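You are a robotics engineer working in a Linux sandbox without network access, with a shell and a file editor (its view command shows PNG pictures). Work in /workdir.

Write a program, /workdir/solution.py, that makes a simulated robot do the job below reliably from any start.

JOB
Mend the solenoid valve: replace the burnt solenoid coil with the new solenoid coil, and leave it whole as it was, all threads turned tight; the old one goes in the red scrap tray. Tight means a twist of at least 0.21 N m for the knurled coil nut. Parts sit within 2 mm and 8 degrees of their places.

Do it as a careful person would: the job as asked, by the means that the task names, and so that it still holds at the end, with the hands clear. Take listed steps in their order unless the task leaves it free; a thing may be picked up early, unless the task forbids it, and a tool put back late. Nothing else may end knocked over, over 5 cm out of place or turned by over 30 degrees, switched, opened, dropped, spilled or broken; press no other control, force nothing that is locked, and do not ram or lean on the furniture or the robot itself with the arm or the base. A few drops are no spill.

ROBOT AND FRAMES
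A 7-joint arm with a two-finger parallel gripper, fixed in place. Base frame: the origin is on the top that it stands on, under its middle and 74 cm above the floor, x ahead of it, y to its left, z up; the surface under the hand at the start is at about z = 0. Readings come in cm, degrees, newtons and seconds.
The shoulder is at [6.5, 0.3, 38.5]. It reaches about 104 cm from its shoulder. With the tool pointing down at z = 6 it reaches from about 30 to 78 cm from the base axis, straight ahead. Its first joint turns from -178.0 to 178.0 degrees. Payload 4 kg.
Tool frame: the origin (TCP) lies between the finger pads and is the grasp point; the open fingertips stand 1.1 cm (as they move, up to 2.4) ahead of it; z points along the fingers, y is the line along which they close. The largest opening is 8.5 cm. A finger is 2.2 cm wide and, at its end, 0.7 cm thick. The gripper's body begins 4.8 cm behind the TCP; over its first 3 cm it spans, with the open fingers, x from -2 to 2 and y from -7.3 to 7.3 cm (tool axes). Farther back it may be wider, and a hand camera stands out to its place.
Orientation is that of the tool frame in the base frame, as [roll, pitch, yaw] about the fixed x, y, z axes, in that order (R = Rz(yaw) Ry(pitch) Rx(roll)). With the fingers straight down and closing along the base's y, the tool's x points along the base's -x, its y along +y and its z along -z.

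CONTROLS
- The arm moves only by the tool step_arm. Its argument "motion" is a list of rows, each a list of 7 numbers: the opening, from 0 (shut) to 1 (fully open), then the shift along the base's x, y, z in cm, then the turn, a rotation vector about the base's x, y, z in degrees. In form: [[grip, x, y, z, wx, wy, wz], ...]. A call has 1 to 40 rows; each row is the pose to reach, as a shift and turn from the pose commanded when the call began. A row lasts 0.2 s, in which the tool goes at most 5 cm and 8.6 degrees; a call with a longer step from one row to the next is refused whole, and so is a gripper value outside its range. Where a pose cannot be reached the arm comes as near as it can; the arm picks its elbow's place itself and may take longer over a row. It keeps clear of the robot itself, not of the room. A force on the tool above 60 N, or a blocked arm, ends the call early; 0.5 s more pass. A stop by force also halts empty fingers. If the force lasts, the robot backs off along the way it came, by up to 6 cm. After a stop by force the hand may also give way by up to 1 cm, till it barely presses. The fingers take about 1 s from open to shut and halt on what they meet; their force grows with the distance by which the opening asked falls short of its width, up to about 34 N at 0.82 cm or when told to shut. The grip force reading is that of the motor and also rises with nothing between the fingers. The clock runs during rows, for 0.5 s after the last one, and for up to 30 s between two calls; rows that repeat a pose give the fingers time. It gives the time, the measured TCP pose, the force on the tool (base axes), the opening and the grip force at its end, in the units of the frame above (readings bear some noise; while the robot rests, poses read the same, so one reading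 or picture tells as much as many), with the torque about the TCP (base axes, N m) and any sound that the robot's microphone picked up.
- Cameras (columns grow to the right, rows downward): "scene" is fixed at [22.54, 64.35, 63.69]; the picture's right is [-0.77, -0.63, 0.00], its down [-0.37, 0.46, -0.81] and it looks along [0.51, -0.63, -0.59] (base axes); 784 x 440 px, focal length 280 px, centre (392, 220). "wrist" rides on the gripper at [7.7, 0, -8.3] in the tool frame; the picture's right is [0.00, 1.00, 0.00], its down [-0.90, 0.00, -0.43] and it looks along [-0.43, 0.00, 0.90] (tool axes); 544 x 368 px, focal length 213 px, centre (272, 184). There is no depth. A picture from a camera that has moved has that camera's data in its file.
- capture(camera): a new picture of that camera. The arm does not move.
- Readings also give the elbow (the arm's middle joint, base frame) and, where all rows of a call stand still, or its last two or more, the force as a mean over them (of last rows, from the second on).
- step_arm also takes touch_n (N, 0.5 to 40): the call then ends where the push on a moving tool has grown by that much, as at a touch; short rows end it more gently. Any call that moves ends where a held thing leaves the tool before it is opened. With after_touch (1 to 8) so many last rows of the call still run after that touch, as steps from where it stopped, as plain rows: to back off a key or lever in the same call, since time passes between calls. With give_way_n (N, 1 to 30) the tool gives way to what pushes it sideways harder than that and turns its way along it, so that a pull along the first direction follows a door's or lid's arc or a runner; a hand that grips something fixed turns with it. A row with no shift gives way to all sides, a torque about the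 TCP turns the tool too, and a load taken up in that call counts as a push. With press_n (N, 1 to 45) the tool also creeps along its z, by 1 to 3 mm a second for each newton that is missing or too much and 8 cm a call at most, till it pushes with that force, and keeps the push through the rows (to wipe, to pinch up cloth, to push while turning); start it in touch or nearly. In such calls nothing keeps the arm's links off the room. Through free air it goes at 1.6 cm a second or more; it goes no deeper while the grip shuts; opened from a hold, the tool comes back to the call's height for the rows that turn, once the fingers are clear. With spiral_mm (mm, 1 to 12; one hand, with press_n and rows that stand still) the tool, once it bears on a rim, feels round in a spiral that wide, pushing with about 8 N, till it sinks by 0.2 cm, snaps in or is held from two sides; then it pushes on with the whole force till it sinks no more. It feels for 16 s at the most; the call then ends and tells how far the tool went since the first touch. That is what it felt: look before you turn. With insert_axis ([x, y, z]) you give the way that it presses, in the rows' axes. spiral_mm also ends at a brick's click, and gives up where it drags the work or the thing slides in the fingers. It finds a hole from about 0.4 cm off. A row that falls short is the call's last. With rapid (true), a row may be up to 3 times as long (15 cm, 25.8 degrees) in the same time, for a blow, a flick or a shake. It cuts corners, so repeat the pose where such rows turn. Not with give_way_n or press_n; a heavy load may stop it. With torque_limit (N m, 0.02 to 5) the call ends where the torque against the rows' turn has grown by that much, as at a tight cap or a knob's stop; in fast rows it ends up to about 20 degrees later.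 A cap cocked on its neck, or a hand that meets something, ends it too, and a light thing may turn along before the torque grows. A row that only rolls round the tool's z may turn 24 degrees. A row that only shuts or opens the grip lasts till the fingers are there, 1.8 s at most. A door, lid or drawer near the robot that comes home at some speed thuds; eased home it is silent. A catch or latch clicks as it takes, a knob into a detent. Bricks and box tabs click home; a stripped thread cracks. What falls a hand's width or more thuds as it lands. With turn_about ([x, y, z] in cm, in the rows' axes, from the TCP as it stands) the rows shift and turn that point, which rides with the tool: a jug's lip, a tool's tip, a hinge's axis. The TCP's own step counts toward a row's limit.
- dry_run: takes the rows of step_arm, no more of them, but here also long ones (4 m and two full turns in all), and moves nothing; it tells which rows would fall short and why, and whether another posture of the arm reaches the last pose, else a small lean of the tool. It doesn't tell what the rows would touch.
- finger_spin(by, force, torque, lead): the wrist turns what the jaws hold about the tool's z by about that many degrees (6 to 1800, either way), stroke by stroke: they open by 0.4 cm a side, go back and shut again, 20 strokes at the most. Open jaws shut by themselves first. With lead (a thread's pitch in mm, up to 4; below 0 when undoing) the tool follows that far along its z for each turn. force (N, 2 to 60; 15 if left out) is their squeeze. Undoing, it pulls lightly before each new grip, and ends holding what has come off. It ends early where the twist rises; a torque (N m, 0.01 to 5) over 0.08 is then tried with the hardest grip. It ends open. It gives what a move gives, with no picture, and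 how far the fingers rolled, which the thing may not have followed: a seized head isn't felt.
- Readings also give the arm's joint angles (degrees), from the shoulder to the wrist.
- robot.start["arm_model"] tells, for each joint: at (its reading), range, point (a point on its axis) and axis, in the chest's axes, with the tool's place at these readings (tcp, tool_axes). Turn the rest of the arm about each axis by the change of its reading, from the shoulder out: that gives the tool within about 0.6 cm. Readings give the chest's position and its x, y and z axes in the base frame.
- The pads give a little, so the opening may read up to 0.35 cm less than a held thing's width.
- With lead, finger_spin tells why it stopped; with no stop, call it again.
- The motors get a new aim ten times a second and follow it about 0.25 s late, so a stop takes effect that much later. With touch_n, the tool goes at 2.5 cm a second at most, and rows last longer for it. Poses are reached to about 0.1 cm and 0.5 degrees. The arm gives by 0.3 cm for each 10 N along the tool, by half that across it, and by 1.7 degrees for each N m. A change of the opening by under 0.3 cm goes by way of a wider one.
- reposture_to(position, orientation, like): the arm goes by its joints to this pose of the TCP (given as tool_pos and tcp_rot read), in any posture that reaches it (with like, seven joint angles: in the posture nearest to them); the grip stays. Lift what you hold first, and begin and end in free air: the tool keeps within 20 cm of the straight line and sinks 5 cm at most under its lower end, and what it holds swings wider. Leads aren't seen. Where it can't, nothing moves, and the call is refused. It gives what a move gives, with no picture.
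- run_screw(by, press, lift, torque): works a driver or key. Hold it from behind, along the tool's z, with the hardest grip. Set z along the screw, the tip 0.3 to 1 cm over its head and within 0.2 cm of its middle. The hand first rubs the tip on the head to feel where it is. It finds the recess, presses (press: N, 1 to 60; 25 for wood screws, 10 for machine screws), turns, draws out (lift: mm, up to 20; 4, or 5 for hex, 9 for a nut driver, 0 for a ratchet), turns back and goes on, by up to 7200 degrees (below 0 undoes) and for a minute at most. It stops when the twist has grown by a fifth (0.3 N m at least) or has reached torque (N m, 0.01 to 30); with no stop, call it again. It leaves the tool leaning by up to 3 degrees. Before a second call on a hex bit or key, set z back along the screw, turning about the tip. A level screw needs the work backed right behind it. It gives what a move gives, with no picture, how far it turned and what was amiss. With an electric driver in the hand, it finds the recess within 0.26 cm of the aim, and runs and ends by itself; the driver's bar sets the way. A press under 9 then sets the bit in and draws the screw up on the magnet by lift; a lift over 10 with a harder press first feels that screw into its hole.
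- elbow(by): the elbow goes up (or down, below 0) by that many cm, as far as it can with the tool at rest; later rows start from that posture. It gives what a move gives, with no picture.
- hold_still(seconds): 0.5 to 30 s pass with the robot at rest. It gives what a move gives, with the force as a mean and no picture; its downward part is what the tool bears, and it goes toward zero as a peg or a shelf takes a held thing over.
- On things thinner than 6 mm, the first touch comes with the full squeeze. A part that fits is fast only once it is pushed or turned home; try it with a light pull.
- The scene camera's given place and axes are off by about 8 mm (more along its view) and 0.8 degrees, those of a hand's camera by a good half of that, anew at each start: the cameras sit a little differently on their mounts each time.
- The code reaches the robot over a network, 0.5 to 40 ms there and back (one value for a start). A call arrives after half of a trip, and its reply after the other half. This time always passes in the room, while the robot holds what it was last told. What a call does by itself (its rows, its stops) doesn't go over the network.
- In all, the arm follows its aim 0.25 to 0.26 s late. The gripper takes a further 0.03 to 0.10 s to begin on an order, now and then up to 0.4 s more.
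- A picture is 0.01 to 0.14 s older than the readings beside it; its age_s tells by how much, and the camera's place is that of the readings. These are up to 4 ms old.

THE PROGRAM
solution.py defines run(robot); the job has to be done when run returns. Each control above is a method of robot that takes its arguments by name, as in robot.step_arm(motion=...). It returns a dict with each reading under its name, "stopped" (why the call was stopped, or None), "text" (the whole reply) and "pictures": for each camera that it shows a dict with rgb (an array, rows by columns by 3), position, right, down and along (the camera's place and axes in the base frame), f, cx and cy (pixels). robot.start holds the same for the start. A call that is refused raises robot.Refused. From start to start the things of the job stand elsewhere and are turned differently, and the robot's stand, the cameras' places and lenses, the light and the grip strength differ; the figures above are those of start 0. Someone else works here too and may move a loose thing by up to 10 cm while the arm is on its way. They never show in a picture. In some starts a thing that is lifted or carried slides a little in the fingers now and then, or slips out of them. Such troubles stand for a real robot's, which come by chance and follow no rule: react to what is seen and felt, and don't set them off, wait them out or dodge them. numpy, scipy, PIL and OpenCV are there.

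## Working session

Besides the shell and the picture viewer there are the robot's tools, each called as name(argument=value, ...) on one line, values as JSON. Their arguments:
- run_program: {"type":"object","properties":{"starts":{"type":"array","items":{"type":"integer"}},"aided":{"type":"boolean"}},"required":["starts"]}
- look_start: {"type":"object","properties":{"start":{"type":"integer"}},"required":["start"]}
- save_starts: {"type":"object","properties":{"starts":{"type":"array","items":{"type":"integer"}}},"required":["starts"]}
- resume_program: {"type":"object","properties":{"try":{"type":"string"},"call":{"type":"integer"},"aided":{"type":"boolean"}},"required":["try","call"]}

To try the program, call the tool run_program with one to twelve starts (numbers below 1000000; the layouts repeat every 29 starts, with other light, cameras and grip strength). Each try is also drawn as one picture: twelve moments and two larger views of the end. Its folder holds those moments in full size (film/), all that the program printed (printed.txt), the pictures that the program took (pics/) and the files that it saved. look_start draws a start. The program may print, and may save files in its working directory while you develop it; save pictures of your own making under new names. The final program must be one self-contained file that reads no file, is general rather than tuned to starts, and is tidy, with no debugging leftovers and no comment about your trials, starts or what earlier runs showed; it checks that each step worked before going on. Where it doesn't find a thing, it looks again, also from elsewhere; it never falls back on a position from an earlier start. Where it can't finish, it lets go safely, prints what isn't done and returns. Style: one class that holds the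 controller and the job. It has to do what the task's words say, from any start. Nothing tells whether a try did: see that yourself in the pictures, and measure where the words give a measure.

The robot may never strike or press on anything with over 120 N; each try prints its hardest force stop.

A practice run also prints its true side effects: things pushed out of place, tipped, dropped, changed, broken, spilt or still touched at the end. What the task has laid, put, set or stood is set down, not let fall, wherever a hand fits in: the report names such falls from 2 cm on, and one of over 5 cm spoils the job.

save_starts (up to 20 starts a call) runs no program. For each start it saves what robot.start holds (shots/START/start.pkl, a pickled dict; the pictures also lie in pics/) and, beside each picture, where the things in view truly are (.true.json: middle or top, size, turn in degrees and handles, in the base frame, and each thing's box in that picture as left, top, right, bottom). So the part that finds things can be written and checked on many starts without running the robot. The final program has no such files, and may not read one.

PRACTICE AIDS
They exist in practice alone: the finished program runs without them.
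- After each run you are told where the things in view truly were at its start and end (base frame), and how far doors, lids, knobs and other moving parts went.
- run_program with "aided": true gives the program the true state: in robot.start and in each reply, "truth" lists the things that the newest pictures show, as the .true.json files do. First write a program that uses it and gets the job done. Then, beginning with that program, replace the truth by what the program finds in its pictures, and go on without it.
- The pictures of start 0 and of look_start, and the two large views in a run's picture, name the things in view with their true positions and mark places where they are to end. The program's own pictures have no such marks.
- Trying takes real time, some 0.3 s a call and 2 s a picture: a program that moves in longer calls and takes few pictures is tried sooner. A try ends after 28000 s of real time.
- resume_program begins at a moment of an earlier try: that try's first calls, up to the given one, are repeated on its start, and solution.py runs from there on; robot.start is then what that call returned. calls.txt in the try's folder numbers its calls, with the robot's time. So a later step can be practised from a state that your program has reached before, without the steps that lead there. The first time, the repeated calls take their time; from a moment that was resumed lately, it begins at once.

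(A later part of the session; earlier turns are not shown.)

```bash
cd /workdir && cat part2.py
```

```text
# ---------------------------------------------------------------- the job

STEM_TOP = 15.9
PALM_STOP = 11.3          # the lowest TCP over the stem at which the palm stays off its tip
BLOCK_TOP, PLATE_TOP, TRAY_FLOOR = 4.32, 0.44, 0.4
THREAD_PITCH, THREAD_LENGTH = 0.15, 0.9
STROKE = 220              # how far the wrist turns the nut in one grip
TORQUES = (0.42, 0.32)    # N m: asked of the last turn, the second where the fingers slip at the first
PITCHES = (-30, -15, 0, 15, 30, 38, 45, 52, 60)   # of the hand just above the bench
LOOK_HEIGHT = 22
KNURL_ALLOWANCE = 0.22    # the quality that the stripes of a lying nut take from its match
KNURL_BLUR = 0.3          # the least shift of the nut in the fingers that a picture tells reliably
EVEN_CONTRAST = 1.65      # between that of a part's plain end and that of its ringed end
CLUTTER_TOP = 27          # how high unknown things on the bench are taken to be

# How far a fit may go in x, y, z and about x, y, z.
ON_LEVEL, ON_STEM, ANYHOW = (1, 1, 0, 0, 0, 15), (0.1, 0.1, 0.5, 1, 1, 15), (0.3, 0.3, 0.3, 4, 4, 8)

TOPSY = place(axes=turn([180, 0, 0]))

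MAP_X, MAP_Y = np.arange(-30.0, 111), np.arange(-110.0, 111)
CELLS = np.dstack([*np.meshgrid(MAP_X, MAP_Y), np.zeros((len(MAP_Y), len(MAP_X)))])


def lying(pose):
    return 25 < tilt(pose) < 155


def righting(grip):
    """The pitch of the hand at which a part that is gripped like this stands upright."""
    return np.degrees(np.arctan2(grip[0, 2], -grip[2, 2]))


def lowest_corner(tool, gap):
    return tool[2, 3] + 2.35 * tool[2, 2] - 1.1 * abs(tool[2, 0]) - (gap / 2 + 0.7) * abs(tool[2, 1])


def unlikeness(tool, other):
    """How far apart, in plan, the fingers or the corners of the hand's body are in these two poses."""
    corners = np.array([[0, 0, 0], [5, 0, -9], [-5, 0, -9]])
    return apart(carry(tool, corners), carry(other, corners)).max()


def circle(radius, z):
    return np.c_[disc(radius), np.full(24, z)]


def within(pose, points, *half_sides):
    """Which points lie, in plan, inside a rectangle about this pose."""
    return (np.abs(carry(np.linalg.inv(pose), points))[..., :2] < half_sides).all(-1)


def loose_part(name, model, tones, radius, half, seat, depth):
    """half is half its height, seat the height of its middle on the valve, depth the TCP's height over its middle."""
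    return Bag(name=name, model=model, tones=tones, radius=radius, half=half, seat=seat, depth=depth,
               lug=half > 2, tumbles=half > 0.8, pose=None, grip=None, fell=False)


class ValveRepair:
    """Strips the valve's stem, scraps the burnt coil and builds the stack again with the new one.

    A step that may work at another go raises InterruptedError; RuntimeError ends the job.
    """

    def __init__(self, robot):
        self.robot, self.reading = robot, robot.start
        self.opening, self.held = 1.0, None
        self.mount, self.valve = np.eye(4), None
        self.in_sight, self.bare = np.zeros((2, *CELLS.shape[:2]))  # how often each cell was seen, and seen as bench
        self.shunned = []                                           # places where a part could not be set down
        self.blocked = []                                           # tool poses that something kept the hand from
        self.nut = loose_part('coil nut', NUT, [BRASS, SHINY_BRASS], 1.5, 0.85, 15.85, 1.8)
        self.upper = loose_part('sound coil', COIL, [BLACK], 2.1, 2.14, 12.85, 1.65)
        self.spacer = loose_part('spacer', SPACER, [STEEL], 2.1, 0.46, 10.25, 1.95)
        self.burnt = loose_part('burnt coil', BURNT_COIL, [BROWN], 2.1, 2.14, 7.65, 3.7)
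        self.new = loose_part('new coil', COIL, [BLACK], 2.1, 2.14, 7.65, 2.95)
        self.tray = loose_part('scrap tray', TRAY, [RED], 6.5, 0, 0, 0)
        self.parts = [self.nut, self.upper, self.spacer, self.burnt, self.new]

    def run(self):
        steps = [('find the valve', self.find_valve), ('find the tray', self.find, self.tray),
                 ('find the new coil', self.find, self.new), ('take off the nut', self.take_off, self.nut),
                 ('take off the sound coil', self.take_off, self.upper),
                 ('take off the spacer', self.take_off, self.spacer), ('scrap the burnt coil', self.scrap),
                 ('fit the new coil', self.put_on, self.new), ('fit the spacer', self.put_on, self.spacer),
                 ('fit the sound coil', self.put_on, self.upper), ('screw the nut tight', self.screw_on),
                 ('check the tray', self.scrap), ('check the valve', self.inspect)]
        try:
            while steps:
                self.persist(*steps[0][1:])
                steps.pop(0)
        except Exception as trouble:
            print(f'Stopped: {trouble}. Not done: {"; ".join(step[0] for step in steps)}.')
        self.withdraw()

    def persist(self, step, *arguments):
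        for _ in range(10):
            try:
                return step(*arguments)
            except InterruptedError as trouble:
                last = trouble
                self.recover()
        raise RuntimeError(last)

    def recover(self):
        """Empties the hand without letting anything fall, and takes it up out of the way."""
        for _ in range(5):
            with contextlib.suppress(InterruptedError):
                if self.held:
                    self.lift()
                    self.park()
                self.jaws(max(self.opening, 0.6))
                return self.lift()
        raise RuntimeError('the hand could not be freed')

    def withdraw(self):
        try:
            self.recover()
            self.move(raised(self.tool, max(0, 28 - self.tool[2, 3])))
        except (InterruptedError, RuntimeError, self.robot.Refused) as trouble:
            print(f'The hand could not be taken clear: {trouble}.')

    # ------------------------------------------------------------ moving

    @property
    def tool(self):
        axes = Rotation.from_euler('xyz', self.reading['tcp_rot'], degrees=True).as_matrix()
        return place(self.reading['tool_pos'], axes)

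    @property
    def gap(self):
        return self.reading['finger_gap']

    @property
    def stem(self):
        return self.valve[:3, 3]

    def step(self, rows, **guard):
        """Runs rows of shift and turn; tells whether the guard ended them, and notices a lost part."""
        motion = [[float(number) for number in (self.opening, *row)] for row in rows]
        self.reading = self.robot.step_arm(motion=motion, **guard)
        stopped, part = self.reading['stopped'] or '', self.held
        if part:
            part.pose = self.tool @ part.grip
            if self.gap < 2 * part.radius - 1:
                self.held, part.fell = None, True
                self.reading = self.robot.hold_still(seconds=1.5)
                raise InterruptedError(f'the {part.name} slipped out of the fingers')
        if stopped and 'asked' not in stopped:
            raise InterruptedError(stopped)
        return bool(stopped)

    def jaws(self, opening):
        self.opening = opening
        self.step(np.zeros((2, 6)))

    def path(self, goal, pace=4.0):
        """Poses on the straight way to goal; the wrist turns the way that stays within its range."""
        start = self.tool
        (first, first_lean), (last, last_lean) = swing_and_lean(start), swing_and_lean(goal)
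        here, there = (bearing(carry(pose, WRIST) - SHOULDER) for pose in (start, goal))
        wound = wrap(first - here)
        wound += 360 * np.round((self.reading['joint angles'][6] - wound) / 360)
        swing, shift = wrap(last - there) - wound + wrap(there - here), goal[:3, 3] - start[:3, 3]
        count = int(1 + max(np.linalg.norm(shift) / pace, (abs(swing) + np.linalg.norm(last_lean - first_lean)) / 8))
        return [place(start[:3, 3] + share * shift, turn(first_lean + share * (last_lean - first_lean))
                      @ posed(0, first + share * swing)[:3, :3]) for share in np.arange(1, count + 1) / count]

    def move(self, goal, pace=None, **guard):
        """Goes straight to goal at pace cm a row; tells whether the guard stopped it short."""
        for _ in range(6):
            start, poses = self.tool, self.path(goal, pace or (2.0 if self.held else 4.0))
            rows = [np.r_[pose[:3, 3] - start[:3, 3],
                          Rotation.from_matrix(pose[:3, :3] @ start[:3, :3].T).as_rotvec(degrees=True)]
                    for pose in poses[:38]]
            if self.step(rows + rows[-1:] * 2, **guard):
                return True
            if len(poses) <= 38:
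                break
        return False

    def settle(self, goal, tolerance=0.05):
        for _ in range(3):
            self.move(goal)
            if np.linalg.norm(self.tool[:3, 3] - goal[:3, 3]) < tolerance:
                return
        if np.linalg.norm(self.tool[:3, 3] - goal[:3, 3]) > 0.5:
            raise InterruptedError('the arm fell short of a pose')

    def lift(self):
        """Straight up till the hand and what it holds are off the bench, and off the stem if near it.

        A part that catches on the stem is put back and let go.
        """
        start, part = self.tool, self.held
        lowest = part.pose[2, 3] - part.half if part else start[2, 3] - 2.4
        near = self.valve is not None and apart(start[:3, 3], self.stem) < 6
        rise = (STEM_TOP + 1.5 if near else 5) - lowest
        guard = {'touch_n': 20} if part and self.on_stem(part) else {}
        if rise > 0 and self.move(raised(start, rise), pace=1.2, **guard):
            self.move(start, pace=0.4, touch_n=15)
            self.let_go()
            raise InterruptedError(f'the {part.name} catches on the stem')

    def overlook(self, outward):
        """Takes the hand high over the bench in this direction, with the arm in its plain posture."""
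        goal = posed(56 * heading(outward) + 42 * UP, outward)
        with contextlib.suppress(InterruptedError):
            self.move(raised(self.tool, 42 - self.tool[2, 3]))
        if self.tool[2, 3] < CLUTTER_TOP + 7:
            self.move(goal)
        try:
            self.reading = self.robot.reposture_to(position=goal[:3, 3].tolist(), orientation=[180, 0, outward],
                                                   like=[outward, 20, 0, 80, 0, 80, 0])
        except self.robot.Refused:
            self.move(goal)

    def travel(self, goal):
        """Up, across and down to goal, as high as the things on the way ask for. A contorted arm is unwound first."""
        joints = self.reading['joint angles']
        if not self.held and (abs(joints[2]) > 85 or abs(joints[4]) > 100 or joints[5] < 0):
            self.overlook(bearing(self.tool[:3, 3]))
        start, obstacles = self.tool, self.obstacles(self.held, sheer=True)
        way = [start] + self.path(goal, 2.5)
        for height in np.arange(max(start[2, 3], goal[2, 3]), 46, 1.5):
            if self.room([raised(pose, height - pose[2, 3]) for pose in way], self.gap, obstacles, self.held) > 1.2:
                break
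        if height > start[2, 3] + 0.3:
            self.move(raised(start, height - start[2, 3]), pace=1.2 if self.held else None)
        if height > goal[2, 3] + 0.3:
            self.move(raised(goal, height - goal[2, 3]))
        if self.room([goal], self.gap, obstacles, self.held) > 0:
            self.move(goal)
        elif self.move(goal, touch_n=12):
            self.blocked.append(goal)
            self.move(raised(self.tool, 5))
            raise InterruptedError('the hand met something on its way down')

    def twist(self, angle, **guard):
        """Rolls the hand about the stem (anticlockwise from above undoes); with shut fingers it follows the thread."""
        rise = THREAD_PITCH * angle / 360 if self.opening == 0 else 0
        shares = np.r_[np.linspace(0, 1, int(abs(angle) / 14) + 2)[1:], 1]
        return self.step(np.outer(shares, [0, 0, rise, 0, 0, angle]), **guard)

    # ------------------------------------------------------------ what is where

    def on_stem(self, part):
        return part.pose is not None and apart(part.pose[:3, 3], self.stem) < 0.6 and tilt(part.pose) < 15

    def seated(self, part):
        return self.on_stem(part) and part.pose[2, 3] < part.seat + 0.1

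    def support(self, points):
        """The height of what a part at these points would rest on."""
        return np.select([within(self.valve, points, 3.7, 5.4), within(self.valve, points, 5, 8), self.in_tray(points)],
                         [BLOCK_TOP, PLATE_TOP, TRAY_FLOOR])

    def in_tray(self, points):
        return self.tray.pose is not None and within(self.tray.pose, points, 5.4, 6.4)

    def others(self, part):
        """The valve and all parts but this one, as one model."""
        return join(moved(BODY, self.valve), *[moved(other.model, other.pose) for other in self.parts
                                               if other is not part and other.pose is not None])

    def note_footprint(self, thing, pose):
        """Counts the ground under a known thing as bench, so that only unknown things remain as clutter."""
        outline = carry(pose, thing.edge)[:, :2] - CELLS[0, 0, :2]
        ground = cv2.fillConvexPoly(np.zeros(self.bare.shape, np.uint8), cv2.convexHull(outline.astype(np.int32)), 1)
        self.bare[cv2.dilate(ground, np.ones((7, 7))) > 0] = np.inf

    def open_bench(self, share=0.25):
        """For each cell its distance from the clutter (above 0) or into it (below 0).

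        Bench is what looked like it in more than this share of the pictures: plain card may do so in a few.
        """
        bench = cv2.morphologyEx((self.bare > share * self.in_sight).astype(np.uint8), cv2.MORPH_CLOSE, np.ones((3, 3)))
        return cv2.distanceTransform(bench, cv2.DIST_L2, 5) - cv2.distanceTransform(1 - bench, cv2.DIST_L2, 5)

    def obstacles(self, part, sheer=False):
        """Points on everything but this part; clutter is taken to rise steeply from its foot, or even sheer."""
        depth = self.open_bench()
        near = apart(CELLS, self.stem) < 70
        clutter = near & (depth < 0)
        points = [CELLS[clutter] + np.minimum(-2.2 * depth[clutter], CLUTTER_TOP)[:, None] * UP, self.others(part).spot]
        if sheer:
            walls = near & (depth > -13) & (cv2.dilate((depth < -3).astype(np.uint8), np.ones((5, 5))) > 0)
            points += [CELLS[walls] + z * UP for z in range(CLUTTER_TOP, 0, -3)]
        if self.tray.pose is not None:
            points.append(carry(self.tray.pose, TRAY.edge))
        return cKDTree(np.vstack(points))

    @staticmethod
    def room(poses, gap, obstacles, held=None):
        """The least clearance of the hand, and of what it holds, at these poses."""
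        balls = hand_balls(gap)
        if held:
            balls = np.vstack([balls, [*held.grip[:3, 3], max(held.half, 1.5)]])
        centres = np.array([carry(pose, balls[:, :3]) for pose in poses])
        above_bench = np.where(balls[:, 3] > 2.2, centres[..., 2], np.inf)
< truncated lines 303-524 >
...           pose = self.pinch(part, posed(0, lug + swing, pitch)[:3, :3], part.depth - 2.2)
                awkward = not in_reach(posed(self.stem + 15 * UP, bearing(self.valve[:3, 0]) + swing))
                cost = abs(swing) / 120 + 3 * (pitch > 0) + pitch / 10
                yield cost + part.lug * ((35 < abs(swing) < 145) + 3 * awkward), pose
            return
        axis = part.pose[:3, 2]
        if lying(part.pose):
            ways = [(bearing(axis) + swing, roll) for swing in (0, 180) for roll in (0, -12, 12, -24, 24)]
        else:
            ways = [(lug + swing, 0) for swing in range(0, 360, 15)]
        for (azimuth, roll), pitch in itertools.product(ways, PITCHES):
            pose = self.pinch(part, turn(roll * axis) @ posed(0, azimuth, pitch)[:3, :3], -1)
            upright = righting(np.linalg.inv(pose) @ part.pose)
            cost = min(extra + np.abs(wrap(upright + quarter - np.array(PITCHES))).min() / 10
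                       for quarter, extra in ((0, 0), (90, 3), (-90, 3)))
            on_lug = part.lug * abs(pose[:3, 1] @ part.pose[:3, 0])
            yield cost * (part is not self.burnt) + abs(pitch) / 40 + abs(roll) / 10 + on_lug, pose

    def choose(self, options, gap, obstacles):
        """Of these (cost, tool pose) the best pose that the arm reaches with room around the hand."""
        best, least = None, np.inf
        for cost, pose in sorted(options, key=lambda option: option[0]):
            if cost < least and in_reach(pose) and in_reach(raised(pose, 15)):
                room = self.room([raised(pose, rise) for rise in (0, 2, 5, 9)], gap, obstacles)
                cost += 2 * max(0, 1.5 - room) + (10 - 20 * room) * (room < 0)
                cost += sum(15 * max(0, 1 - unlikeness(pose, other) / 6) for other in self.blocked)
                if cost < least:
                    best, least = pose, cost
        if best is None:
            raise RuntimeError('a place that the hand has to go to is out of reach')
        return best

    def take(self, part):
        """Grips the part, which has just been found, and lifts it."""
        if self.on_stem(part) and part is self.nut:
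            return self.unscrew()
        if self.on_stem(part):
            swing = wrap(bearing(part.pose[:3, 0]) - bearing(self.stem)) if part.lug else 0
            pose = self.face_valve(max(part.pose[2, 3] + part.depth, PALM_STOP))
            if part.lug:
                pose = posed(pose[:3, 3], bearing(self.stem) + (swing if abs(swing) < 150 else wrap(swing + 180)))
            self.opening = (2 * part.radius + 1.8) / 8.5
            self.travel(raised(pose, 20 - pose[2, 3]))
            self.move(raised(pose, 1.5))
        else:
            self.opening = (2 * part.radius + 2.2) / 8.5
            pose = self.choose(self.grasps(part), 8.5 * self.opening, self.obstacles(part))
            self.travel(raised(pose, 4 + part.half))
            match = best_of(self.look(), part.model, [part.pose], ON_LEVEL, self.others(part), reach=4)
            if match.quality < (0.3 if part.fell else 0.45):
                raise InterruptedError(f'the {part.name} is no longer where it was')
            pose[:3, 3] += match.pose[:3, 3] - part.pose[:3, 3]
            part.pose = match.pose
        if self.move(pose, pace=0.5, touch_n=8):
            self.blocked.append(pose)
            self.move(raised(self.tool, 4))
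            raise InterruptedError(f'the fingers met something on their way to the {part.name}')
        self.settle(pose, 0.08)
        self.clasp(part)
        self.lift()

    def clasp(self, part):
        wide = self.opening
        self.jaws(0)
        if not 2 * part.radius - 0.6 < self.gap < 2 * part.radius + 1.3:
            self.jaws(wide)
            raise InterruptedError(f'the fingers missed the {part.name}')
        self.held, part.grip = part, np.linalg.inv(self.tool) @ part.pose
        part.grip[1, 3] *= self.gap > 2 * part.radius + 0.4

    def let_go(self):
        self.held = None
        self.jaws(min(1.0, (self.gap + 1.7) / 8.5))

    def lower(self, pose):
        """Sets the held part down by touch, with the tool at about this pose; a place that fails is not used again."""
        part = self.held
        try:
            self.travel(raised(pose, 4.5))
            if not self.move(raised(pose, -1.5), pace=0.3, touch_n=3) or self.tool[2, 3] > pose[2, 3] + 1.2:
                raise InterruptedError(f'the {part.name} found no footing')
        except InterruptedError:
            if self.held:
                self.shunned.append((pose @ part.grip)[:3, 3])
            raise
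        self.let_go()
        self.move(raised(self.tool, 6))

    def resting(self, point, azimuth, pitch):
        """The tool pose at which the held part rests on this point."""
        part, pose = self.held, posed(0, azimuth, pitch)
        lie = pose @ part.grip
        bottom = min(carry(lie, part.model.edge)[:, 2].min(), lowest_corner(pose, self.gap))
        return place(point - lie[:3, 3] * FLAT - bottom * UP) @ pose

    def footings(self, outward):
        """Ways to set the held part down, as (cost, azimuth, pitch).

        Within 30 degrees of upright it rights itself. Else it is laid with its top outward, ready for a better grip.
        """
        part = self.held
        if tilt(part.grip) > 170:
            front = bearing(self.valve[:3, 0]) + part.lug * bearing(part.grip[:3, 0])
            return [(abs(swing) / 60, front + swing, 0) for swing in (0, -30, 30, -60, 60, 180)]
        ways, exact = [], np.clip(righting(part.grip), PITCHES[0], PITCHES[-1])
        for swing, pitch in itertools.product(range(-135, 136, 15), (*PITCHES, exact)):
            lie = posed(0, outward + swing, pitch) @ part.grip
            cost = abs(pitch) / 40 + abs(swing) / 120
            if tilt(lie) < 30:
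                ways.append((cost + tilt(lie) / 9, outward + swing, pitch))
            elif abs(tilt(lie) - 90) < 25:
                askew = abs(wrap(bearing(lie[:3, 2]) - outward))
                ways.append((cost + 5 + abs(tilt(lie) - 90) / 5 + askew / 60, outward + swing, pitch))
        return ways or [(abs(swing) / 60, outward + swing, 0) for swing in (0, -60, 60)]

    def park(self):
        """Sets the held part down on free bench near the valve, as nearly upright as the grip allows."""
        part = self.held
        self.gauge()
        tipped, obstacles, depth = tilt(part.grip) <= 170, self.obstacles(part), self.open_bench()
        cells = CELLS[::3, ::3][depth[::3, ::3] > 7]
        cells = cells[(apart(cells) > 45) & (apart(cells) < (62 if tipped else 68))]
        space = np.minimum(obstacles.query(cells + UP)[0], 10 if tipped else 7.5)
        detour = (apart(cells, part.pose[:3, 3]) + apart(cells, self.stem)) / (12 if tipped else 20)
        cost = detour - space - np.minimum(pick(depth, cells - CELLS[0, 0]), 16) / 8
        cost += sum(20 * (apart(cells, spot) < 10) for spot in self.shunned)
        options = [(cost[index] + extra, self.resting(cells[index], azimuth, pitch)) for index in np.argsort(cost)[:30]
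                   for extra, azimuth, pitch in self.footings(bearing(cells[index]))]
        part.fell = part.fell or tipped
        self.lower(self.choose(options, self.gap + 2.1, obstacles))

    def fetch(self, part):
        """Ends with the part held straight in the fingers over the stem, standing it up and gripping anew as needed."""
        for _ in range(8):
            self.find(part)
            self.take(part)
            straight = not part.fell and self.gauge() and part.grip[2, 2] < -np.cos(np.radians(8))
            if straight and in_reach(self.mounting(part, 20)):
                return
            self.park()
        raise RuntimeError(f'the {part.name} could not be gripped straight')

    # ------------------------------------------------------------ taking the valve apart

    def nut_grip(self, side):
        """The tool pose round the nut at the start of a stroke: side is -1 for undoing, 1 for doing up."""
        return posed(self.stem + (self.nut.pose[2, 3] + self.nut.depth) * UP, bearing(self.stem) + side * STROKE / 2)

    def unscrew(self):
        """Turns the nut back, stroke by stroke, till a light pull lifts it; ends holding it."""
        nut = self.nut
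        self.opening = 0.5
        self.travel(raised(self.nut_grip(-1), 3.5))
        for _ in range(16):
            self.settle(self.nut_grip(-1), 0.08)
            self.clasp(nut)
            self.held = None
            self.twist(STROKE)
            nut.pose = raised(nut.pose, THREAD_PITCH * STROKE / 360)
            if nut.pose[2, 3] > nut.seat + 0.75 * THREAD_LENGTH:
                height = self.tool[2, 3]
                self.step(np.outer([0.2, 0.4, 0.6, 0.6, 0.6, 0.6], [0, 0, 1, 0, 0, 0]))
                if self.tool[2, 3] > height + 0.35 and self.gap > 2:
                    self.held = nut
                    return self.lift()
                self.step([[0, 0, -0.6, 0, 0, 0]] * 2)
            self.jaws(0.47)
            self.twist(-STROKE)
            if nut.pose[2, 3] > nut.seat + 1.3 * THREAD_LENGTH:
                break
        raise InterruptedError('the nut does not come off')

    def take_off(self, part):
        """Takes the part off the stem and parks it; one that fell off on the way is looked for and left."""
        self.find(part)
        if self.on_stem(part):
            self.take(part)
            self.park()

    def scrap(self):
        """Sets the burnt coil down in the tray, and sees that it is there."""
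        part = self.burnt
        for _ in range(5):
            self.find(self.tray)
            self.find(part)
            if self.in_tray(part.pose[:3, 3]):
                return
            self.take(part)
            self.gauge()
            self.find(self.tray)
            middle = self.tray.pose[:3, 3] + TRAY_FLOOR * UP
            options = [(abs(swing) / 120 + pitch / 10 + near / 2,
                        self.resting(middle - near * unit(middle * FLAT), bearing(middle) + swing, pitch))
                       for swing in range(-150, 151, 30) for pitch in (0, 6, 12, 18, 24, 30) for near in (0, 1.5)]
            self.lower(self.choose(options, self.gap + 2.1, self.obstacles(part)))
        raise RuntimeError('the burnt coil is not in the tray')

    # ------------------------------------------------------------ putting it together

    def mounting(self, part, height):
        """The tool pose that holds the part on the stem's line with its middle at this height."""
        if part.lug:
            return raised(self.valve, height) @ np.linalg.inv(part.grip)
        pose = self.nut_grip(1) if part is self.nut else self.face_valve()
        return place(self.stem + height * UP - (pose @ part.grip)[:3, 3]) @ pose

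    def hover(self, part):
        """Brings the held part into line just over the stem's tip."""
        height = STEM_TOP + 1.2 + part.half
        self.travel(self.mounting(part, height))
        if not self.gauge():
            raise InterruptedError(f'the {part.name} sits askew in the fingers')
        self.settle(self.mounting(part, height))

    def slide_down(self, part):
        """Lowers the held part along the stem, feeling for the way where it catches, and lets go at its seat."""
        for aside in [0 * UP] + [0.12 * heading(angle) for angle in (0, 180, 90, 270)] + [0 * UP]:
            self.hover(part)
            goal = place(aside) @ self.mounting(part, part.seat - 0.5)
            goal[2, 3] = max(goal[2, 3], PALM_STOP)
            self.settle(raised(goal, self.tool[2, 3] - goal[2, 3]))
            self.move(goal, pace=0.4, touch_n=6)
            if self.tool[2, 3] < goal[2, 3] + 1.2:
                return self.let_go()
            self.lift()
        raise InterruptedError(f'the {part.name} does not go down the stem')

    def misturned(self, part):
        return wrap(bearing(part.pose[:3, 0]) - bearing(self.valve[:3, 0])) if part.lug else 0

    def put_on(self, part):
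        """Puts the part on the stem and sees that it is down, a coil with its lug towards the ports."""
        for _ in range(5):
            if self.seated(part) and abs(self.misturned(part)) < 4:
                return
            self.fetch(part)
            self.slide_down(part)
            self.lift()
            if not self.seen_on_stem(part):
                part.fell = True
                self.find(part)
        raise RuntimeError(f'the {part.name} does not sit right')

    def start_thread(self):
        nut = self.nut
        self.fetch(nut)
        self.hover(nut)
        touched = self.move(self.mounting(nut, nut.seat), pace=0.2, touch_n=4)
        if not touched or nut.pose[2, 3] > nut.seat + THREAD_LENGTH + 0.5:
            raise InterruptedError('the nut does not sit on the thread')
        self.held = None

    def screw_on(self):
        """Runs the nut down, stroke by stroke, and tightens it once it is seen to be home."""
        nut, jams = self.nut, 0
        self.start_thread()
        nut.pose = raised(self.valve, nut.seat)
        for _ in range(16):
            stiff = self.twist(-STROKE, torque_limit=0.17)
            self.jaws(0.47)
            if stiff:
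                self.lift()
                if not self.seen_on_stem(nut):
                    nut.fell = True
                    raise InterruptedError('the nut came off the stem')
                self.settle(self.nut_grip(1), 0.08)
                if self.seated(nut) and self.tighten():
                    return self.lift()
                jams += nut.pose[2, 3] > nut.seat + THREAD_LENGTH / 2
                if jams > 2:
                    raise InterruptedError('the nut jams on its thread')
            self.settle(self.nut_grip(1), 0.08)
            self.clasp(nut)
            self.held = None
        raise InterruptedError('the nut does not come tight')

    def tighten(self):
        """Tells whether the twist rose to a torque well over the one that counts as tight."""
        for torque in TORQUES:
            self.reading = self.robot.finger_spin(by=90, force=30, lead=10 * THREAD_PITCH, torque=torque)
            self.opening = 0.47
            if 'twist' in (self.reading['stopped'] or ''):
                return True
        return False

    def inspect(self):
        """A last look at the whole valve and at the way that each coil faces."""
        self.travel(self.face_valve())
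        view = self.look()
        for part in (self.upper, self.new):
            poses = [raised(self.valve, part.seat) @ place(axes=turn(angle * UP)) for angle in range(-45, 46, 15)]
            part.pose = best_of(view, part.model, poses, ON_STEM, self.others(part)).pose
            if abs(self.misturned(part)) > 8:
                raise RuntimeError(f'the {part.name} has turned on the stem')
        if likeness(view, self.others(self.burnt), np.eye(4)).quality < 0.6:
            raise RuntimeError('the valve does not look whole')


def run(robot):
    ValveRepair(robot).run()
```

```bash
cd /workdir && sed -n 300,528p part2.py
```

```text
            balls = np.vstack([balls, [*held.grip[:3, 3], max(held.half, 1.5)]])
        centres = np.array([carry(pose, balls[:, :3]) for pose in poses])
        above_bench = np.where(balls[:, 3] > 2.2, centres[..., 2], np.inf)
        return (np.minimum(obstacles.query(centres, distance_upper_bound=12)[0], above_bench) - balls[:, 3]).min()

    # ------------------------------------------------------------ looking

    def look(self):
        view = make_view(self.robot.capture(camera='wrist')['pictures']['wrist'], self.mount, self.tool, self.gap)
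        pixels = project(view, CELLS)
        self.in_sight += pick(view.free, pixels)
        self.bare += pick(view.bench, pixels)
        return view

    def look_at(self, point, height, azimuth=None):
        """A picture from straight above the point, or from as near to that as the arm reaches."""
        now = swing_and_lean(self.tool)[0] if azimuth is None else azimuth
        obstacles, options = self.obstacles(self.held, sheer=True), []
        for swing, pitch, short in itertools.product(range(-180, 180, 30), (0, 15, 30), range(0, 31, 6)):
            pose = posed(0, now + swing, pitch)
            pose[:3, 3] = point * FLAT + height * UP - 5.5 * heading(now + swing) - short * unit(point * FLAT)
            if in_reach(pose):
                tight = max(0, 2 - self.room([pose], self.gap, obstacles, self.held))
                ahead, _, below = carry(np.linalg.inv(pose), point * FLAT)
                out_of_sight = max(0, ahead - 0.28 * below - 2, 4 - ahead - 0.1 * below)
                options.append((abs(swing) / 60 + pitch / 5 + short / 2 + 3 * tight + 2 * out_of_sight, tight, pose))
        if not options:
            return self.look()
        _, tight, pose = min(options, key=lambda option: option[0])
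        self.travel(raised(pose, max(0, 33 - height) if tight > 1 else 0))
        return self.look()

    def face_valve(self, height=LOOK_HEIGHT):
        """The tool pose over the stem from which the camera sees the lugs."""
        outward = bearing(self.stem)
        return posed(self.stem + height * UP, outward + np.clip(wrap(bearing(self.valve[:3, 0]) - outward), -140, 140))

    def valve_in(self, view, *expected):
        """The best match for the valve under a patch that might be its nut, or where it is expected."""
        points = [*expected, *blobs(view, self.nut.tones, self.nut.seat + 0.5, self.nut.radius, 8)]
        matches = [best_of(view, VALVE, spun(place(point * FLAT), 15), ON_LEVEL, reach=4) for point in points]
        return max((match for match in matches if match.quality > 0.3), key=lambda match: match.quality, default=None)

    def find_valve(self):
        """Sweeps the bench for the valve, then measures it and the camera's mounting from several sides."""
        start = bearing(self.tool[:3, 3])
        for swing in (0, -40, -80, 40, 80, 120, -120):
            self.overlook(float(np.clip(start + swing, -150, 150)))
            match = self.valve_in(self.look())
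            if match:
                point = match.pose[:3, 3]
                self.move(posed(point + 36 * UP - 5.5 * unit(point), bearing(point)))
                views = [self.look()]
                match = self.valve_in(views[0], point)
            if match and match.quality > 0.5:
                break
        else:
            raise RuntimeError('the valve is not to be seen')
        self.valve = match.pose
        self.note_footprint(BODY, self.valve)
        front = self.face_valve(36)
        far_side = bearing(self.stem) - np.copysign(110, wrap(swing_and_lean(front)[0] - bearing(self.stem)))
        for pose in (posed(self.stem + 36 * UP, far_side), posed(self.stem + 21 * UP, far_side),
                     posed(self.stem + 21 * UP, bearing(self.stem)), self.face_valve(21), front):
            self.move(pose)
            views.append(self.look())
        self.mount, self.valve = calibrate(views, self.valve)
        if likeness(views[-2], VALVE, self.valve).quality < 0.6:
            raise InterruptedError('the valve could not be measured')
        for part in (self.nut, self.upper, self.spacer, self.burnt):
            part.pose = raised(self.valve, part.seat)

    def stances(self, view, part, point, step):
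        """The part tried at about this point in each way that it may rest, step degrees apart; likeliest first."""
        foot = point * FLAT + self.support(point) * (part is not self.tray) * UP
        poses = [place(foot + part.half * UP)]
        tumbled = part.fell and part.tumbles
        if tumbled:
            poses.append(poses[0] @ TOPSY)
        if part.lug or part is self.tray:
            poses = [pose for end in poses for pose in spun(end, step // 2 if part is self.tray else step)]
        for roll in ((-110, -55, 0, 55, 110, 180) if part.lug else (0,)) if tumbled else ():
            height = LUG_REACH if roll == 180 else part.radius
            poses += spun(place(foot + height * UP, turn([0, -90, 0]) @ turn(roll * UP)), step)
        matches = [centred(view, part.model, pose, 0.8 * part.radius) for pose in poses]
        enough = max(match.colour for match in matches) - 0.25
        return sorted((match for match in matches if match.colour > enough), key=lambda match: -match.evidence)

    def sightings(self, view, part, around=None):
        """Places in this picture where the part may be, off the stem and with bench round about; likeliest first."""
        others, depth, points = self.others(part), self.open_bench(0), [] if around is None else [around]
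        for level in (0, BLOCK_TOP) if part.fell else (0,):
            points += blobs(view, part.tones, level + max(part.half, 1), part.radius * (1.15 if part.lug else 1), 20,
                            lambda cells: abs(self.support(cells) - level) < 1)
            if part.fell and part is self.spacer:
                points += list(carry(self.valve, np.c_[grid(8, 2), np.full(81, level)]))

        def plausible(point):
            about = pick(depth, (point - CELLS[0, 0])[:2] + disc(1.3 * part.radius + 3))
            return (24 < apart(point) < 98 and (around is None or apart(point, around) < 2 + part.radius)
                    and (about > 0).mean() > 0.55 and (part is self.tray or unblocked(view, point[None], others)))
        matches = sorted((self.stances(view, part, point, 60)[0] for point in filter(plausible, points)),
                         key=lambda match: -match.quality)
        least = 0.35 if around is None else 0.15
        return [match.pose[:3, 3] for match in matches if match.quality > least and match.colour > 0.1]

    def close_look(self, part, spot):
        """The best match near this spot, seen from right above it."""
        view, others = self.look_at(spot, LOOK_HEIGHT + 10 * (part is self.tray)), self.others(part)
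        spots = self.sightings(view, part, spot)
        if not spots:
            return Bag(quality=0)
        poses = [match.pose for match in self.stances(view, part, spots[0], 15)[:10]]
        match = best_of(view, part.model, poses, ON_LEVEL, others, tries=10)
        if part.fell:
            tipped = best_of(view, part.model, [match.pose], ANYHOW, others)
            match = tipped if tipped.quality > match.quality + 0.08 else match
        if lying(match.pose) and part is self.nut:
            brassy = (pick(view.tones, project(view, carry(match.pose, NUT.spot)), BRASS) > 0).mean() > 0.25
            match.quality = (match.quality + KNURL_ALLOWANCE) * brassy
        if lying(match.pose) and match.quality > 0.55:
            match.pose = self.right_way_round(part, match.pose)
        elif part is self.nut and part.fell:
            face = project(view, match.pose[:3, 3] + np.vstack([circle(r, part.half) for r in (0.6, 0.75, 0.9)]))
            bored = np.linalg.norm(pick(view.slope, face), axis=1).mean() > 0.07 * pick(view.image, face, 0).mean()
            match.pose = place(match.pose[:3, 3], turn([180 * bored, 0, 0]))
        return match

    def right_way_round(self, part, pose):
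        """Looks at each end of a lying part: a bright ring round a dark hole is a coil's top, or the nut's bottom."""
        def contrast(way):
            view = self.look_at(carry(way, 17 * UP), LOOK_HEIGHT, bearing(way[:3, 2]))
            ring, hole = (project(view, carry(way, circle(r, part.half))) + grid(2, 1)[:, None] for r in (1.1, 0.3))
            if not pick(view.free, ring).all():
                return EVEN_CONTRAST
            return (pick(view.image, ring, 1).mean(1) / (pick(view.image, hole, 1).mean(1) + 1)).max()
        marked = max(pose, pose @ TOPSY, key=contrast)
        return marked if part.lug else marked @ TOPSY

    def seen_on_stem(self, part):
        """Looks at the stem, from a second side if need be; if the part is on it, notes how it sits."""
        others, front = self.others(part), self.face_valve()
        aside = np.copysign(45, wrap(bearing(self.stem) - bearing(front[:3, 0])))
        for pose in (front, nudge(front, np.r_[0, 0, 1.5, 0, 0, aside])):
            self.travel(pose)
            view, heights = self.look(), np.arange(part.seat, STEM_TOP + part.half + 0.5, 0.8)
            match = best_of(view, part.model, [raised(self.valve, z) for z in heights], ON_STEM, others)
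            if part.lug:
                match = best_of(view, part.model, spun(match.pose, 15), ON_STEM, others)
            if match.quality > 0.5 and match.colour > 0.3:
                seated = match.pose[2, 3] < part.seat + (0.9 if part is self.spacer else 0.3)
                part.pose = place(self.stem + (part.seat if seated else match.pose[2, 3]) * UP,
                                  turn(bearing(match.pose[:3, 0]) * UP))
                part.fell = False
                return True
        return False

    def search(self, part):
        """Spots where the part may be: where it last was, then, each twice at most, what shows from all round."""
        last, tried = self.stem if part.pose is None else part.pose[:3, 3], []
        route = [(last, 36, None)]
        route += [(last + reach * heading(angle), 34, angle) for reach in (14, 32) for angle in range(0, 360, 60)]
        if part.pose is not None and last[2] < 5:
            yield last
        for point, height, azimuth in route:
            for spot in self.sightings(self.look_at(point, height, azimuth), part)[:3]:
                if sum(apart(spot, earlier) < 1.5 for earlier in tried) < 2:
                    tried.append(spot)
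                    yield spot

    def find(self, part):
        """Notes where the part is now. Failing a clear match it may have been knocked over, and a fair one will do."""
        if part.pose is not None and apart(part.pose[:3, 3], self.stem) < 8 and self.seen_on_stem(part):
            return
        best = Bag(quality=0)
        for spot in self.search(part):
            best = max(best, self.close_look(part, spot), key=lambda match: match.quality)
            if best.quality > 0.72:
                break
        if best.quality < 0.72 and not part.fell:
            part.fell = True
            return self.find(part)
        if best.quality < 0.55:
            raise RuntimeError(f'the {part.name} is not to be found')
        part.pose = best.pose
        self.note_footprint(part.model, part.pose)
        if tilt(part.pose) < 8 and self.obstacles(part).query(part.pose[:3, 3])[0] > part.radius + 1.5:
            part.fell = False

    def gauge(self):
        """Measures how the held part sits in the fingers, where it may have sagged or swung."""
        part, view = self.held, self.look()
        pads = self.tool @ place(1.6 * UP)
        swung = [pads @ place(axes=turn([0, lean, 0])) @ np.linalg.inv(pads) @ part.pose
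                 for lean in (range(-60, 61, 10) if part.fell else (0, -7, 7))]
        matches = [best_of(view, part.model, [raised(pose, -sag) for pose in swung], ANYHOW, reach=6, tries=2)
                   for sag in np.arange(0, part.half + 0.3, 0.4)]
        drift_cost = 0 if part.fell else 25
        match = max(matches, key=lambda match: match.evidence - drift_cost * apart(match.pose[:3, 3], part.pose[:3, 3]))
        if match.quality < 0.4:
            return False
        if part is self.nut and apart(match.pose[:3, 3], part.pose[:3, 3]) < KNURL_BLUR:
            match.pose[:2, 3] = part.pose[:2, 3]
        part.pose, part.grip = match.pose, np.linalg.inv(self.tool) @ match.pose
        return True

    # ------------------------------------------------------------ taking up and setting down

    def pinch(self, part, axes, depth):
        """The tool pose with these axes whose fingertips come to depth on the part's axis, as far as its lug allows."""
        fingers, axis = axes[:, 2], part.pose[:3, 2]
        end = axis if fingers @ axis < 0.05 else -axis
        aslant = fingers - (fingers @ end) * end
        if part.lug and abs(axes[:, 1] @ part.pose[:3, 0]) > 0.6:
            depth = max(depth, 1.35)
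        tip = part.pose[:3, 3] + (depth + 1.1 * np.linalg.norm(aslant)) * end + aslant
        pose = place(tip - 2.2 * fingers, axes)
        return raised(pose, max(0, self.support(tip) + 0.1 - lowest_corner(pose, 2 * part.radius)))

    def grasps(self, part):
        """Ways to take a part off the bench, as (cost, tool pose); the cheap ones let a fallen part be stood up."""
        lug = bearing(part.pose[:3, 0] if part.lug else self.valve[:3, 0])
        if tilt(part.pose) < 25:
            for swing, pitch in itertools.product(range(-180, 180, 10), (0, 12, 20, 28, 36)):
                pose = self.pinch(part, posed(0, lug + swing, pitch)[:3, :3], part.depth - 2.2)
                awkward = not in_reach(posed(self.stem + 15 * UP, bearing(self.valve[:3, 0]) + swing))
                cost = abs(swing) / 120 + 3 * (pitch > 0) + pitch / 10
                yield cost + part.lug * ((35 < abs(swing) < 145) + 3 * awkward), pose
            return
```

```bash
cd /workdir && cat lg.sh; cat fault4.py; cat dev.py; ./lg.sh 045_start126 BIND 70 170
```

```text
#!/bin/bash
# lg.sh run pattern n
awk -v p="$2" '$0~p{f=1} f' runs/$1/log.txt | grep -v -e 'twist(' -e 'clasp(coil nut' -e sightings -e ' #[0-9]*$' | sed -e 's/ T[-0-9.]* g/ g/' -e 's/  */ /g' -e 's/\[ /[/g' | head -${3:-40} | cut -c1-${4:-140}

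import random as _rnd
def _main(job):
    rs=_rnd.Random(int(job.robot.start['pictures']['wrist']['rgb'].astype(int).sum())+_SEED)
    todo={job.nut.name}; bind={rs.choice([job.burnt.name,None,None])}
    lower,move=job.lower,job.move
    def lw(pose):
        p=job.held
        if p.name not in todo: return lower(pose)
        todo.discard(p.name)
        spot=(pose@p.grip)[:3,3]*FLAT
        job.travel(raised(pose,12))
        job.move(raised(job.resting(spot,bearing(spot),rs.choice([68,72])),rs.choice([2,3,5])))
        job.reading=job.robot.step_arm(motion=[[1.]+[0.]*6]*3)
        job.reading=job.robot.step_arm(motion=[[1.,0,0,k,0,0,0] for k in (2,4,6,8,8)])
        _L.append(f"{job.reading['time']:6.1f} DROP {p.name} {_d(job.tool)}")
        job.step(np.zeros((2,6)))
    def mv(goal,**k):
        if k.get('touch_n')==20 and job.held and job.held.name in bind:
            bind.clear(); goal=goal.copy(); goal[:3,3]+=1.5*goal[:3,1]
            _L.append(f"{job.reading['time']:6.1f} BIND")
        return move(goal,**k)
    job.lower,job.move=lw,mv
    job.run()


import pickle as _pk, time as _tm, traceback as _tb, functools as _ft
np.set_printoptions(precision=2, suppress=True, linewidth=200)
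_L=[]; _S=[]; _D=[0]
def _d(x):
    if isinstance(x,Bag) and hasattr(x,'name'): return x.name
    if isinstance(x,Bag) and hasattr(x,'colour'): return f'q{x.quality:.2f}/c{x.colour:.2f}@{_d(x.pose)}'
    if isinstance(x,Bag): return 'view'
    if isinstance(x,np.ndarray) and x.shape==(4,4): return f'{x[:3,3]}y{bearing(x[:3,0]):.0f}t{tilt(x):.0f}'
    if isinstance(x,(list,tuple)): return '('+','.join(map(_d,x))+')'
    if isinstance(x,float): return f'{x:.2f}'
    return str(x)[:40]
def _wrap(name):
    f=getattr(ValveRepair,name)
    def g(self,*a,**k):
        if name=='move' and not k: return f(self,*a,**k)
        n=len(_L); _L.append(''); _D[0]+=1; t=self.reading['time']; r=''
        try:
            res=f(self,*a,**k); r=_d(res) if res is not None else ''; return res
        except Exception as e: r='!!'+repr(e)[:90]; raise
        finally:
            _D[0]-=1; p=[x for x in a if isinstance(x,Bag) and hasattr(x,'name')] or ([self.held] if self.held else [])
            x=''
            if name in('find','seen_on_stem','gauge','take') and p and p[0].pose is not None: x=_d(p[0].pose)
            if name=='gauge' and p: x+=' grip '+_d(p[0].grip)+f' gap {self.gap}'
            if name in('move','twist','lower','tighten','clasp','look_at','overlook'): x=f"{_d(self.tool)} F{self.reading['force']} T{self.reading['wrist_torque'][2]} g{self.gap} {self.reading['grip_force']} q{[round(v) for v in self.reading['joint angles']]}"
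            _L[n]=f"{t:6.1f} {' '*_D[0]}{name}{_d([v for v in a if name not in ('move','choose')])} -> {r} {x}"
    setattr(ValveRepair,name,g)
for _n in 'find_valve find take_off scrap put_on screw_on inspect take park lower fetch gauge seen_on_stem sightings right_way_round close_look look_at unscrew hover slide_down tighten move twist clasp recover valve_in choose overlook'.split(): _wrap(_n)
import sys as _sys
_best=best_of
def best_of(view,model,*a,**k):
    m=_best(view,model,*a,**k); fr=_sys._getframe(1); p=fr.f_locals.get('part')
    if p is not None: _Q.append((fr.f_code.co_name,p.name,p.fell,len(_S)-1,round(float(m.quality),2),round(float(m.colour),2)))
    return m
_Q=[]
_look=ValveRepair.look
def _lk(self):
    rb=self.robot; c=rb.capture(camera='wrist'); pic=dict(c['pictures']['wrist'])
    T=[t for t in c.get('truth') or [] if 'tilt' in t]
    _S.append(dict(pic=pic,p=self.tool[:3,3],R=self.tool[:3,:3],gap=self.gap,truth=c.get('truth'),mount=self.mount,t=self.reading['time'],valve=self.valve,poses={p.name:p.pose for p in self.parts+[self.tray]}))
    _L.append(f"{self.reading['time']:6.1f} {' '*_D[0]}#{len(_S)-1}")
    self.robot=Bag(capture=lambda camera: c)
    try: return _look(self)
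    finally: self.robot=rb
ValveRepair.look=_lk
def run(robot):
    job=ValveRepair(robot); t=_tm.time()
    try: globals().get('_main',ValveRepair.run)(job)
    except Exception: _L.append(_tb.format_exc()); print(_tb.format_exc()[-500:])
    finally:
        open('log.txt','w').write('\n'.join(_L)+'\n'); _pk.dump(_S,open('shots.pkl','wb')); _pk.dump(_Q,open('q.pkl','wb'))
        print('real',round(_tm.time()-t),'troubles',[l.split('!!')[1].split('(',1)[1][5:28] for l in _L if '!!' in l and l[7]!=' '][:8])
 463.5 BIND
 463.5 move() -> False [56.35 19.6 23.16]y133t180 F[0.1, 0.9, -2.2] g4.19 34.9 q[-8, 55, -60, 80, 48, 73, 77]
 469.2 gauge() -> True [56.33 19.5 19.35]y134t4 grip [-0.07 -0.08 3.81]y-1t176 gap 4.19
 469.2 find(scrap tray) -> [32.01 -3.25 0. ]y132t0
 469.2 close_look(scrap tray,[32.02 -3.22 0. ]) -> q1.16/c1.00@[32.01 -3.25 0. ]y132t0 
 469.2 look_at([32.02 -3.22 0. ],32) -> view [35.86 -7.39 32.01]y133t180 F[-0.2, 0.3, -2.9] g4.19 34.7 q[-75, 35, -91, 116, 38, 70, 102]
 469.2 move() -> False [56.23 19.56 32. ]y133t180 F[-0.5, 0.4, -3.3] g4.19 34.4 q[-8, 50, -64, 72, 44, 83, 81]
 476.4 choose() -> [32.05 -3.59 6.61]y84t174 
 476.4 lower([32.05 -3.59 6.61]y84t174) -> [32.13 -3.6 12.57]y84t174 F[-0.5, -0.1, 1.7] g5.93 0.1 q[-42, 38, -37, 139, 59, 18, 38]
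 482.4 move() -> True [32.06 -3.57 6.64]y84t174 F[0.3, -0.7, -2.4] g4.19 34.2 q[-11, 44, 6, 141, 69, -11, 31]
 489.1 find(scrap tray) -> [32.05 -3.26 0. ]y131t0
 489.1 close_look(scrap tray,[32.01 -3.25 0. ]) -> q1.11/c0.87@[32.05 -3.26 0. ]y131t0 
 489.1 look_at([32.01 -3.25 0. ],32) -> view [31.22 -8.83 31.96]y84t180 F[0.7, -0.3, 0.1] g5.93 0.1 q[-92, 21, -90, 121, 24, 61, 74]
 489.1 move() -> False [32.21 -3.58 32.09]y84t174 F[-0.4, -0.6, -0.1] g5.93 0.0 q[-88, 22, -91, 122, 18, 59, 72]
 492.4 find(burnt coil) -> [32.09 -3.39 2.54]y86t0
 492.4 close_look(burnt coil,[32.02 -3.23 2.85]) -> q0.88/c0.58@[32.09 -3.39 2.54]y86t0 
 492.4 look_at([32.02 -3.23 2.85],22) -> view [31.31 -8.55 22.11]y84t180 F[0.3, -0.6, 0.0] g5.93 0.1 q[-25, 14, -7, 134, 3, 33, 100]
 492.4 overlook(-15.79) -> [53.87 -15.25 42.02]y-16t180 F[-0.5, 0.3, 0.0] g5.93 0.0 q[-16, 27, 3, 69, -1, 85, 3]
 505.5 put_on(new coil) -> 
 505.5 fetch(new coil) -> 
 505.5 find(new coil) -> [61.59 37.13 2.14]y128t0
 505.5 close_look(new coil,[61.58 37.14 2.14]) -> q1.10/c0.95@[61.59 37.13 2.14]y128t0 
 505.5 look_at([61.58 37.14 2.14],22) -> view [60.95 31.65 21.92]y84t180 F[0.0, -0.9, -0.2] g5.93 0.1 q[27, 54, -8, 56, 7, 71, 50]
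 509.6 take(new coil) -> [61.55 37.09 7. ]y127t0
 509.6 choose() -> [61.59 37.13 5.09]y128t180 
 513.6 move() -> False [61.66 36.79 4.84]y128t180 F[0.3, -0.1, 0.4] g6.4 0.0 q[28, 72, -15, 49, 17, 60, 86]
 519.4 clasp(new coil) -> [61.58 37.06 5.08]y128t180 F[0.8, 1.0, -0.6] g4.21 33.3 q[28, 72, -15, 50, 17, 60, 86]
 520.9 move() -> False [61.53 37.1 9.94]y128t180 F[0.3, -0.5, -2.3] g4.21 34.3 q[28, 68, -16, 50, 16, 64, 86]
 522.8 gauge() -> True [61.58 37.16 6.98]y127t1 grip [0.02 0.07 2.96]y1t179 gap 4.21
 522.8 slide_down(new coil) -> 
 522.8 hover(new coil) -> 
 522.8 move() -> False [61.48 37.02 22.15]y128t180 F[0.6, -0.4, -2.9] g4.21 33.6 q[28, 60, -17, 44, 15, 77, 88]
 529.2 gauge() -> True [55.17 18.39 19.42]y135t1 grip [0.01 0.03 2.96]y1t180 gap 4.21
 531.9 move() -> False [55.13 18.34 11.33]y135t180 F[1.5, -0.3, -3.0] g4.21 33.2 q[10, 51, -17, 90, 20, 43, 99]
 539.7 move() -> False [55.24 18.4 19.81]y135t180 F[-0.5, -0.7, 0.6] g5.93 0.0 q[8, 43, -20, 86, 17, 54, 101]
 542.2 seen_on_stem(new coil) -> True [55.15 18.41 7.65]y135t0
 542.2 move() -> False [55.09 18.44 21.94]y135t180 F[0.8, -0.3, -0.1] g5.93 0.0 q[8, 42, -21, 85, 17, 56, 102]
 544.4 put_on(spacer) -> 
 544.4 fetch(spacer) -> 
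 544.4 find(spacer) -> [51.02 34.04 0.46]y1t0
 544.4 close_look(spacer,[51.09 33.98 0.52]) -> q1.15/c1.00@[51.02 34.04 0.46]y1t0 
 544.4 look_at([51.09 33.98 0.52],22) -> view [55.15 29.94 21.96]y135t180 F[-0.7, -0.2, -0.2] g5.93 0.0 q[21, 47, -20, 73, 17, 63, 92]
 546.3 take(spacer) -> [51.17 33.9 5.41]y0t0
 546.3 choose() -> [51.02 34.04 2.45]y135t180 
 549.5 move() -> False [51.08 34.18 2.55]y134t180 F[1.1, 0.1, 0.2] g6.39 0.1 q[29, 63, -15, 79, 21, 40, 82]
 555.5 clasp(spacer) -> [51.06 34.05 2.47]y135t180 F[0.2, -0.2, 0.5] g4.19 34.5 q[29, 64, -15, 80, 21, 40, 83]
 557.0 move() -> False [51.12 33.96 7.42]y135t180 F[-0.7, -0.3, -0.2] g4.19 34.7 q[28, 58, -17, 80, 20, 45, 84]
 558.9 gauge() -> True [51.15 33.96 5.44]y2t0 grip [-0.03 0.03 1.98]y133t180 gap 4.19
 558.9 slide_down(spacer) -> 
 558.9 hover(spacer) -> 
 558.9 move() -> False [51.09 34.1 21.12]y135t180 F[-1.7, -0.7, -1.0] g4.19 33.8 q[27, 47, -19, 76, 16, 60, 87]
 566.2 gauge() -> True [55.12 18.46 17.48]y5t0 grip [-0. 0.03 2. ]y130t179 gap 4.19
 568.5 move() -> True [55.21 18.34 12.28]y135t180 F[0.3, 0.1, -0.3] g4.19 34.2 q[9, 50, -18, 89, 20, 44, 99]
 574.6 move() -> False [55.16 18.38 19.82]y135t180 F[-0.7, 0.1, 0.8] g5.85 0.0 q[8, 44, -21, 86, 18, 54, 101]
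 576.9 seen_on_stem(spacer) -> True [55.15 18.41 10.25]y131t0
 576.9 move() -> False [55.28 18.46 22.14]y135t180 F[0.5, 0.3, -0.2] g5.85 0.0 q[8, 42, -22, 84, 17, 57, 101]
 579.1 put_on(sound coil) -> !!InterruptedError('the sound coil slipped out of the fingers') 
 579.1 fetch(sound coil) -> !!InterruptedError('the sound coil slipped out of the fingers') 
 579.1 find(sound coil) -> [42.64 0.3 2.14]y-129t180
 579.1 close_look(sound coil,[42.64 0.33 2.54]) -> q0.84/c0.71@[42.64 0.3 2.14]y-129t180 
 579.1 look_at([42.64 0.33 2.54],22) -> view [46.45 -3.66 21.96]y135t180 F[0.0, 1.0, 1.2] g5.85 0.0 q[-22, 29, -23, 109, 16, 44, 125]
 581.4 take(sound coil) -> [42.56 0.21 7.12]y-127t180
 581.4 choose() -> [43.02 0.76 3.6 ]y51t150 
 589.0 move() -> False [43.16 0.76 3.59]y51t150 F[0.3, -0.6, -0.3] g6.37 0.0 q[19, 60, 7, 97, 15, 49, 23]
 593.7 clasp(sound coil) -> [43.07 0.75 3.59]y51t150 F[1.3, 0.5, 0.6] g4.19 34.1 q[19, 60, 7, 97, 15, 48, 23]
 595.2 move() -> False [42.95 0.69 8.57]y51t150 F[0.2, 0.0, -2.6] g4.19 34.0 q[20, 54, 8, 99, 14, 53, 26]
 597.1 park() -> 
 597.1 gauge() -> True [42.5 0.07 7.11]y-129t180 grip [0.08 0.04 1.65]y179t31 gap 4.19
 597.1 choose() -> [51.19 -6.45 3.8 ]y99t120 
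 597.1 lower([51.19 -6.45 3.8 ]y99t120) -> [51.1 -6.41 9.73]y99t120 F[0.3, -0.3, -0.4] g5.93 0.0 q[-53, 83, -44, 68, 0, 78, 127]
```

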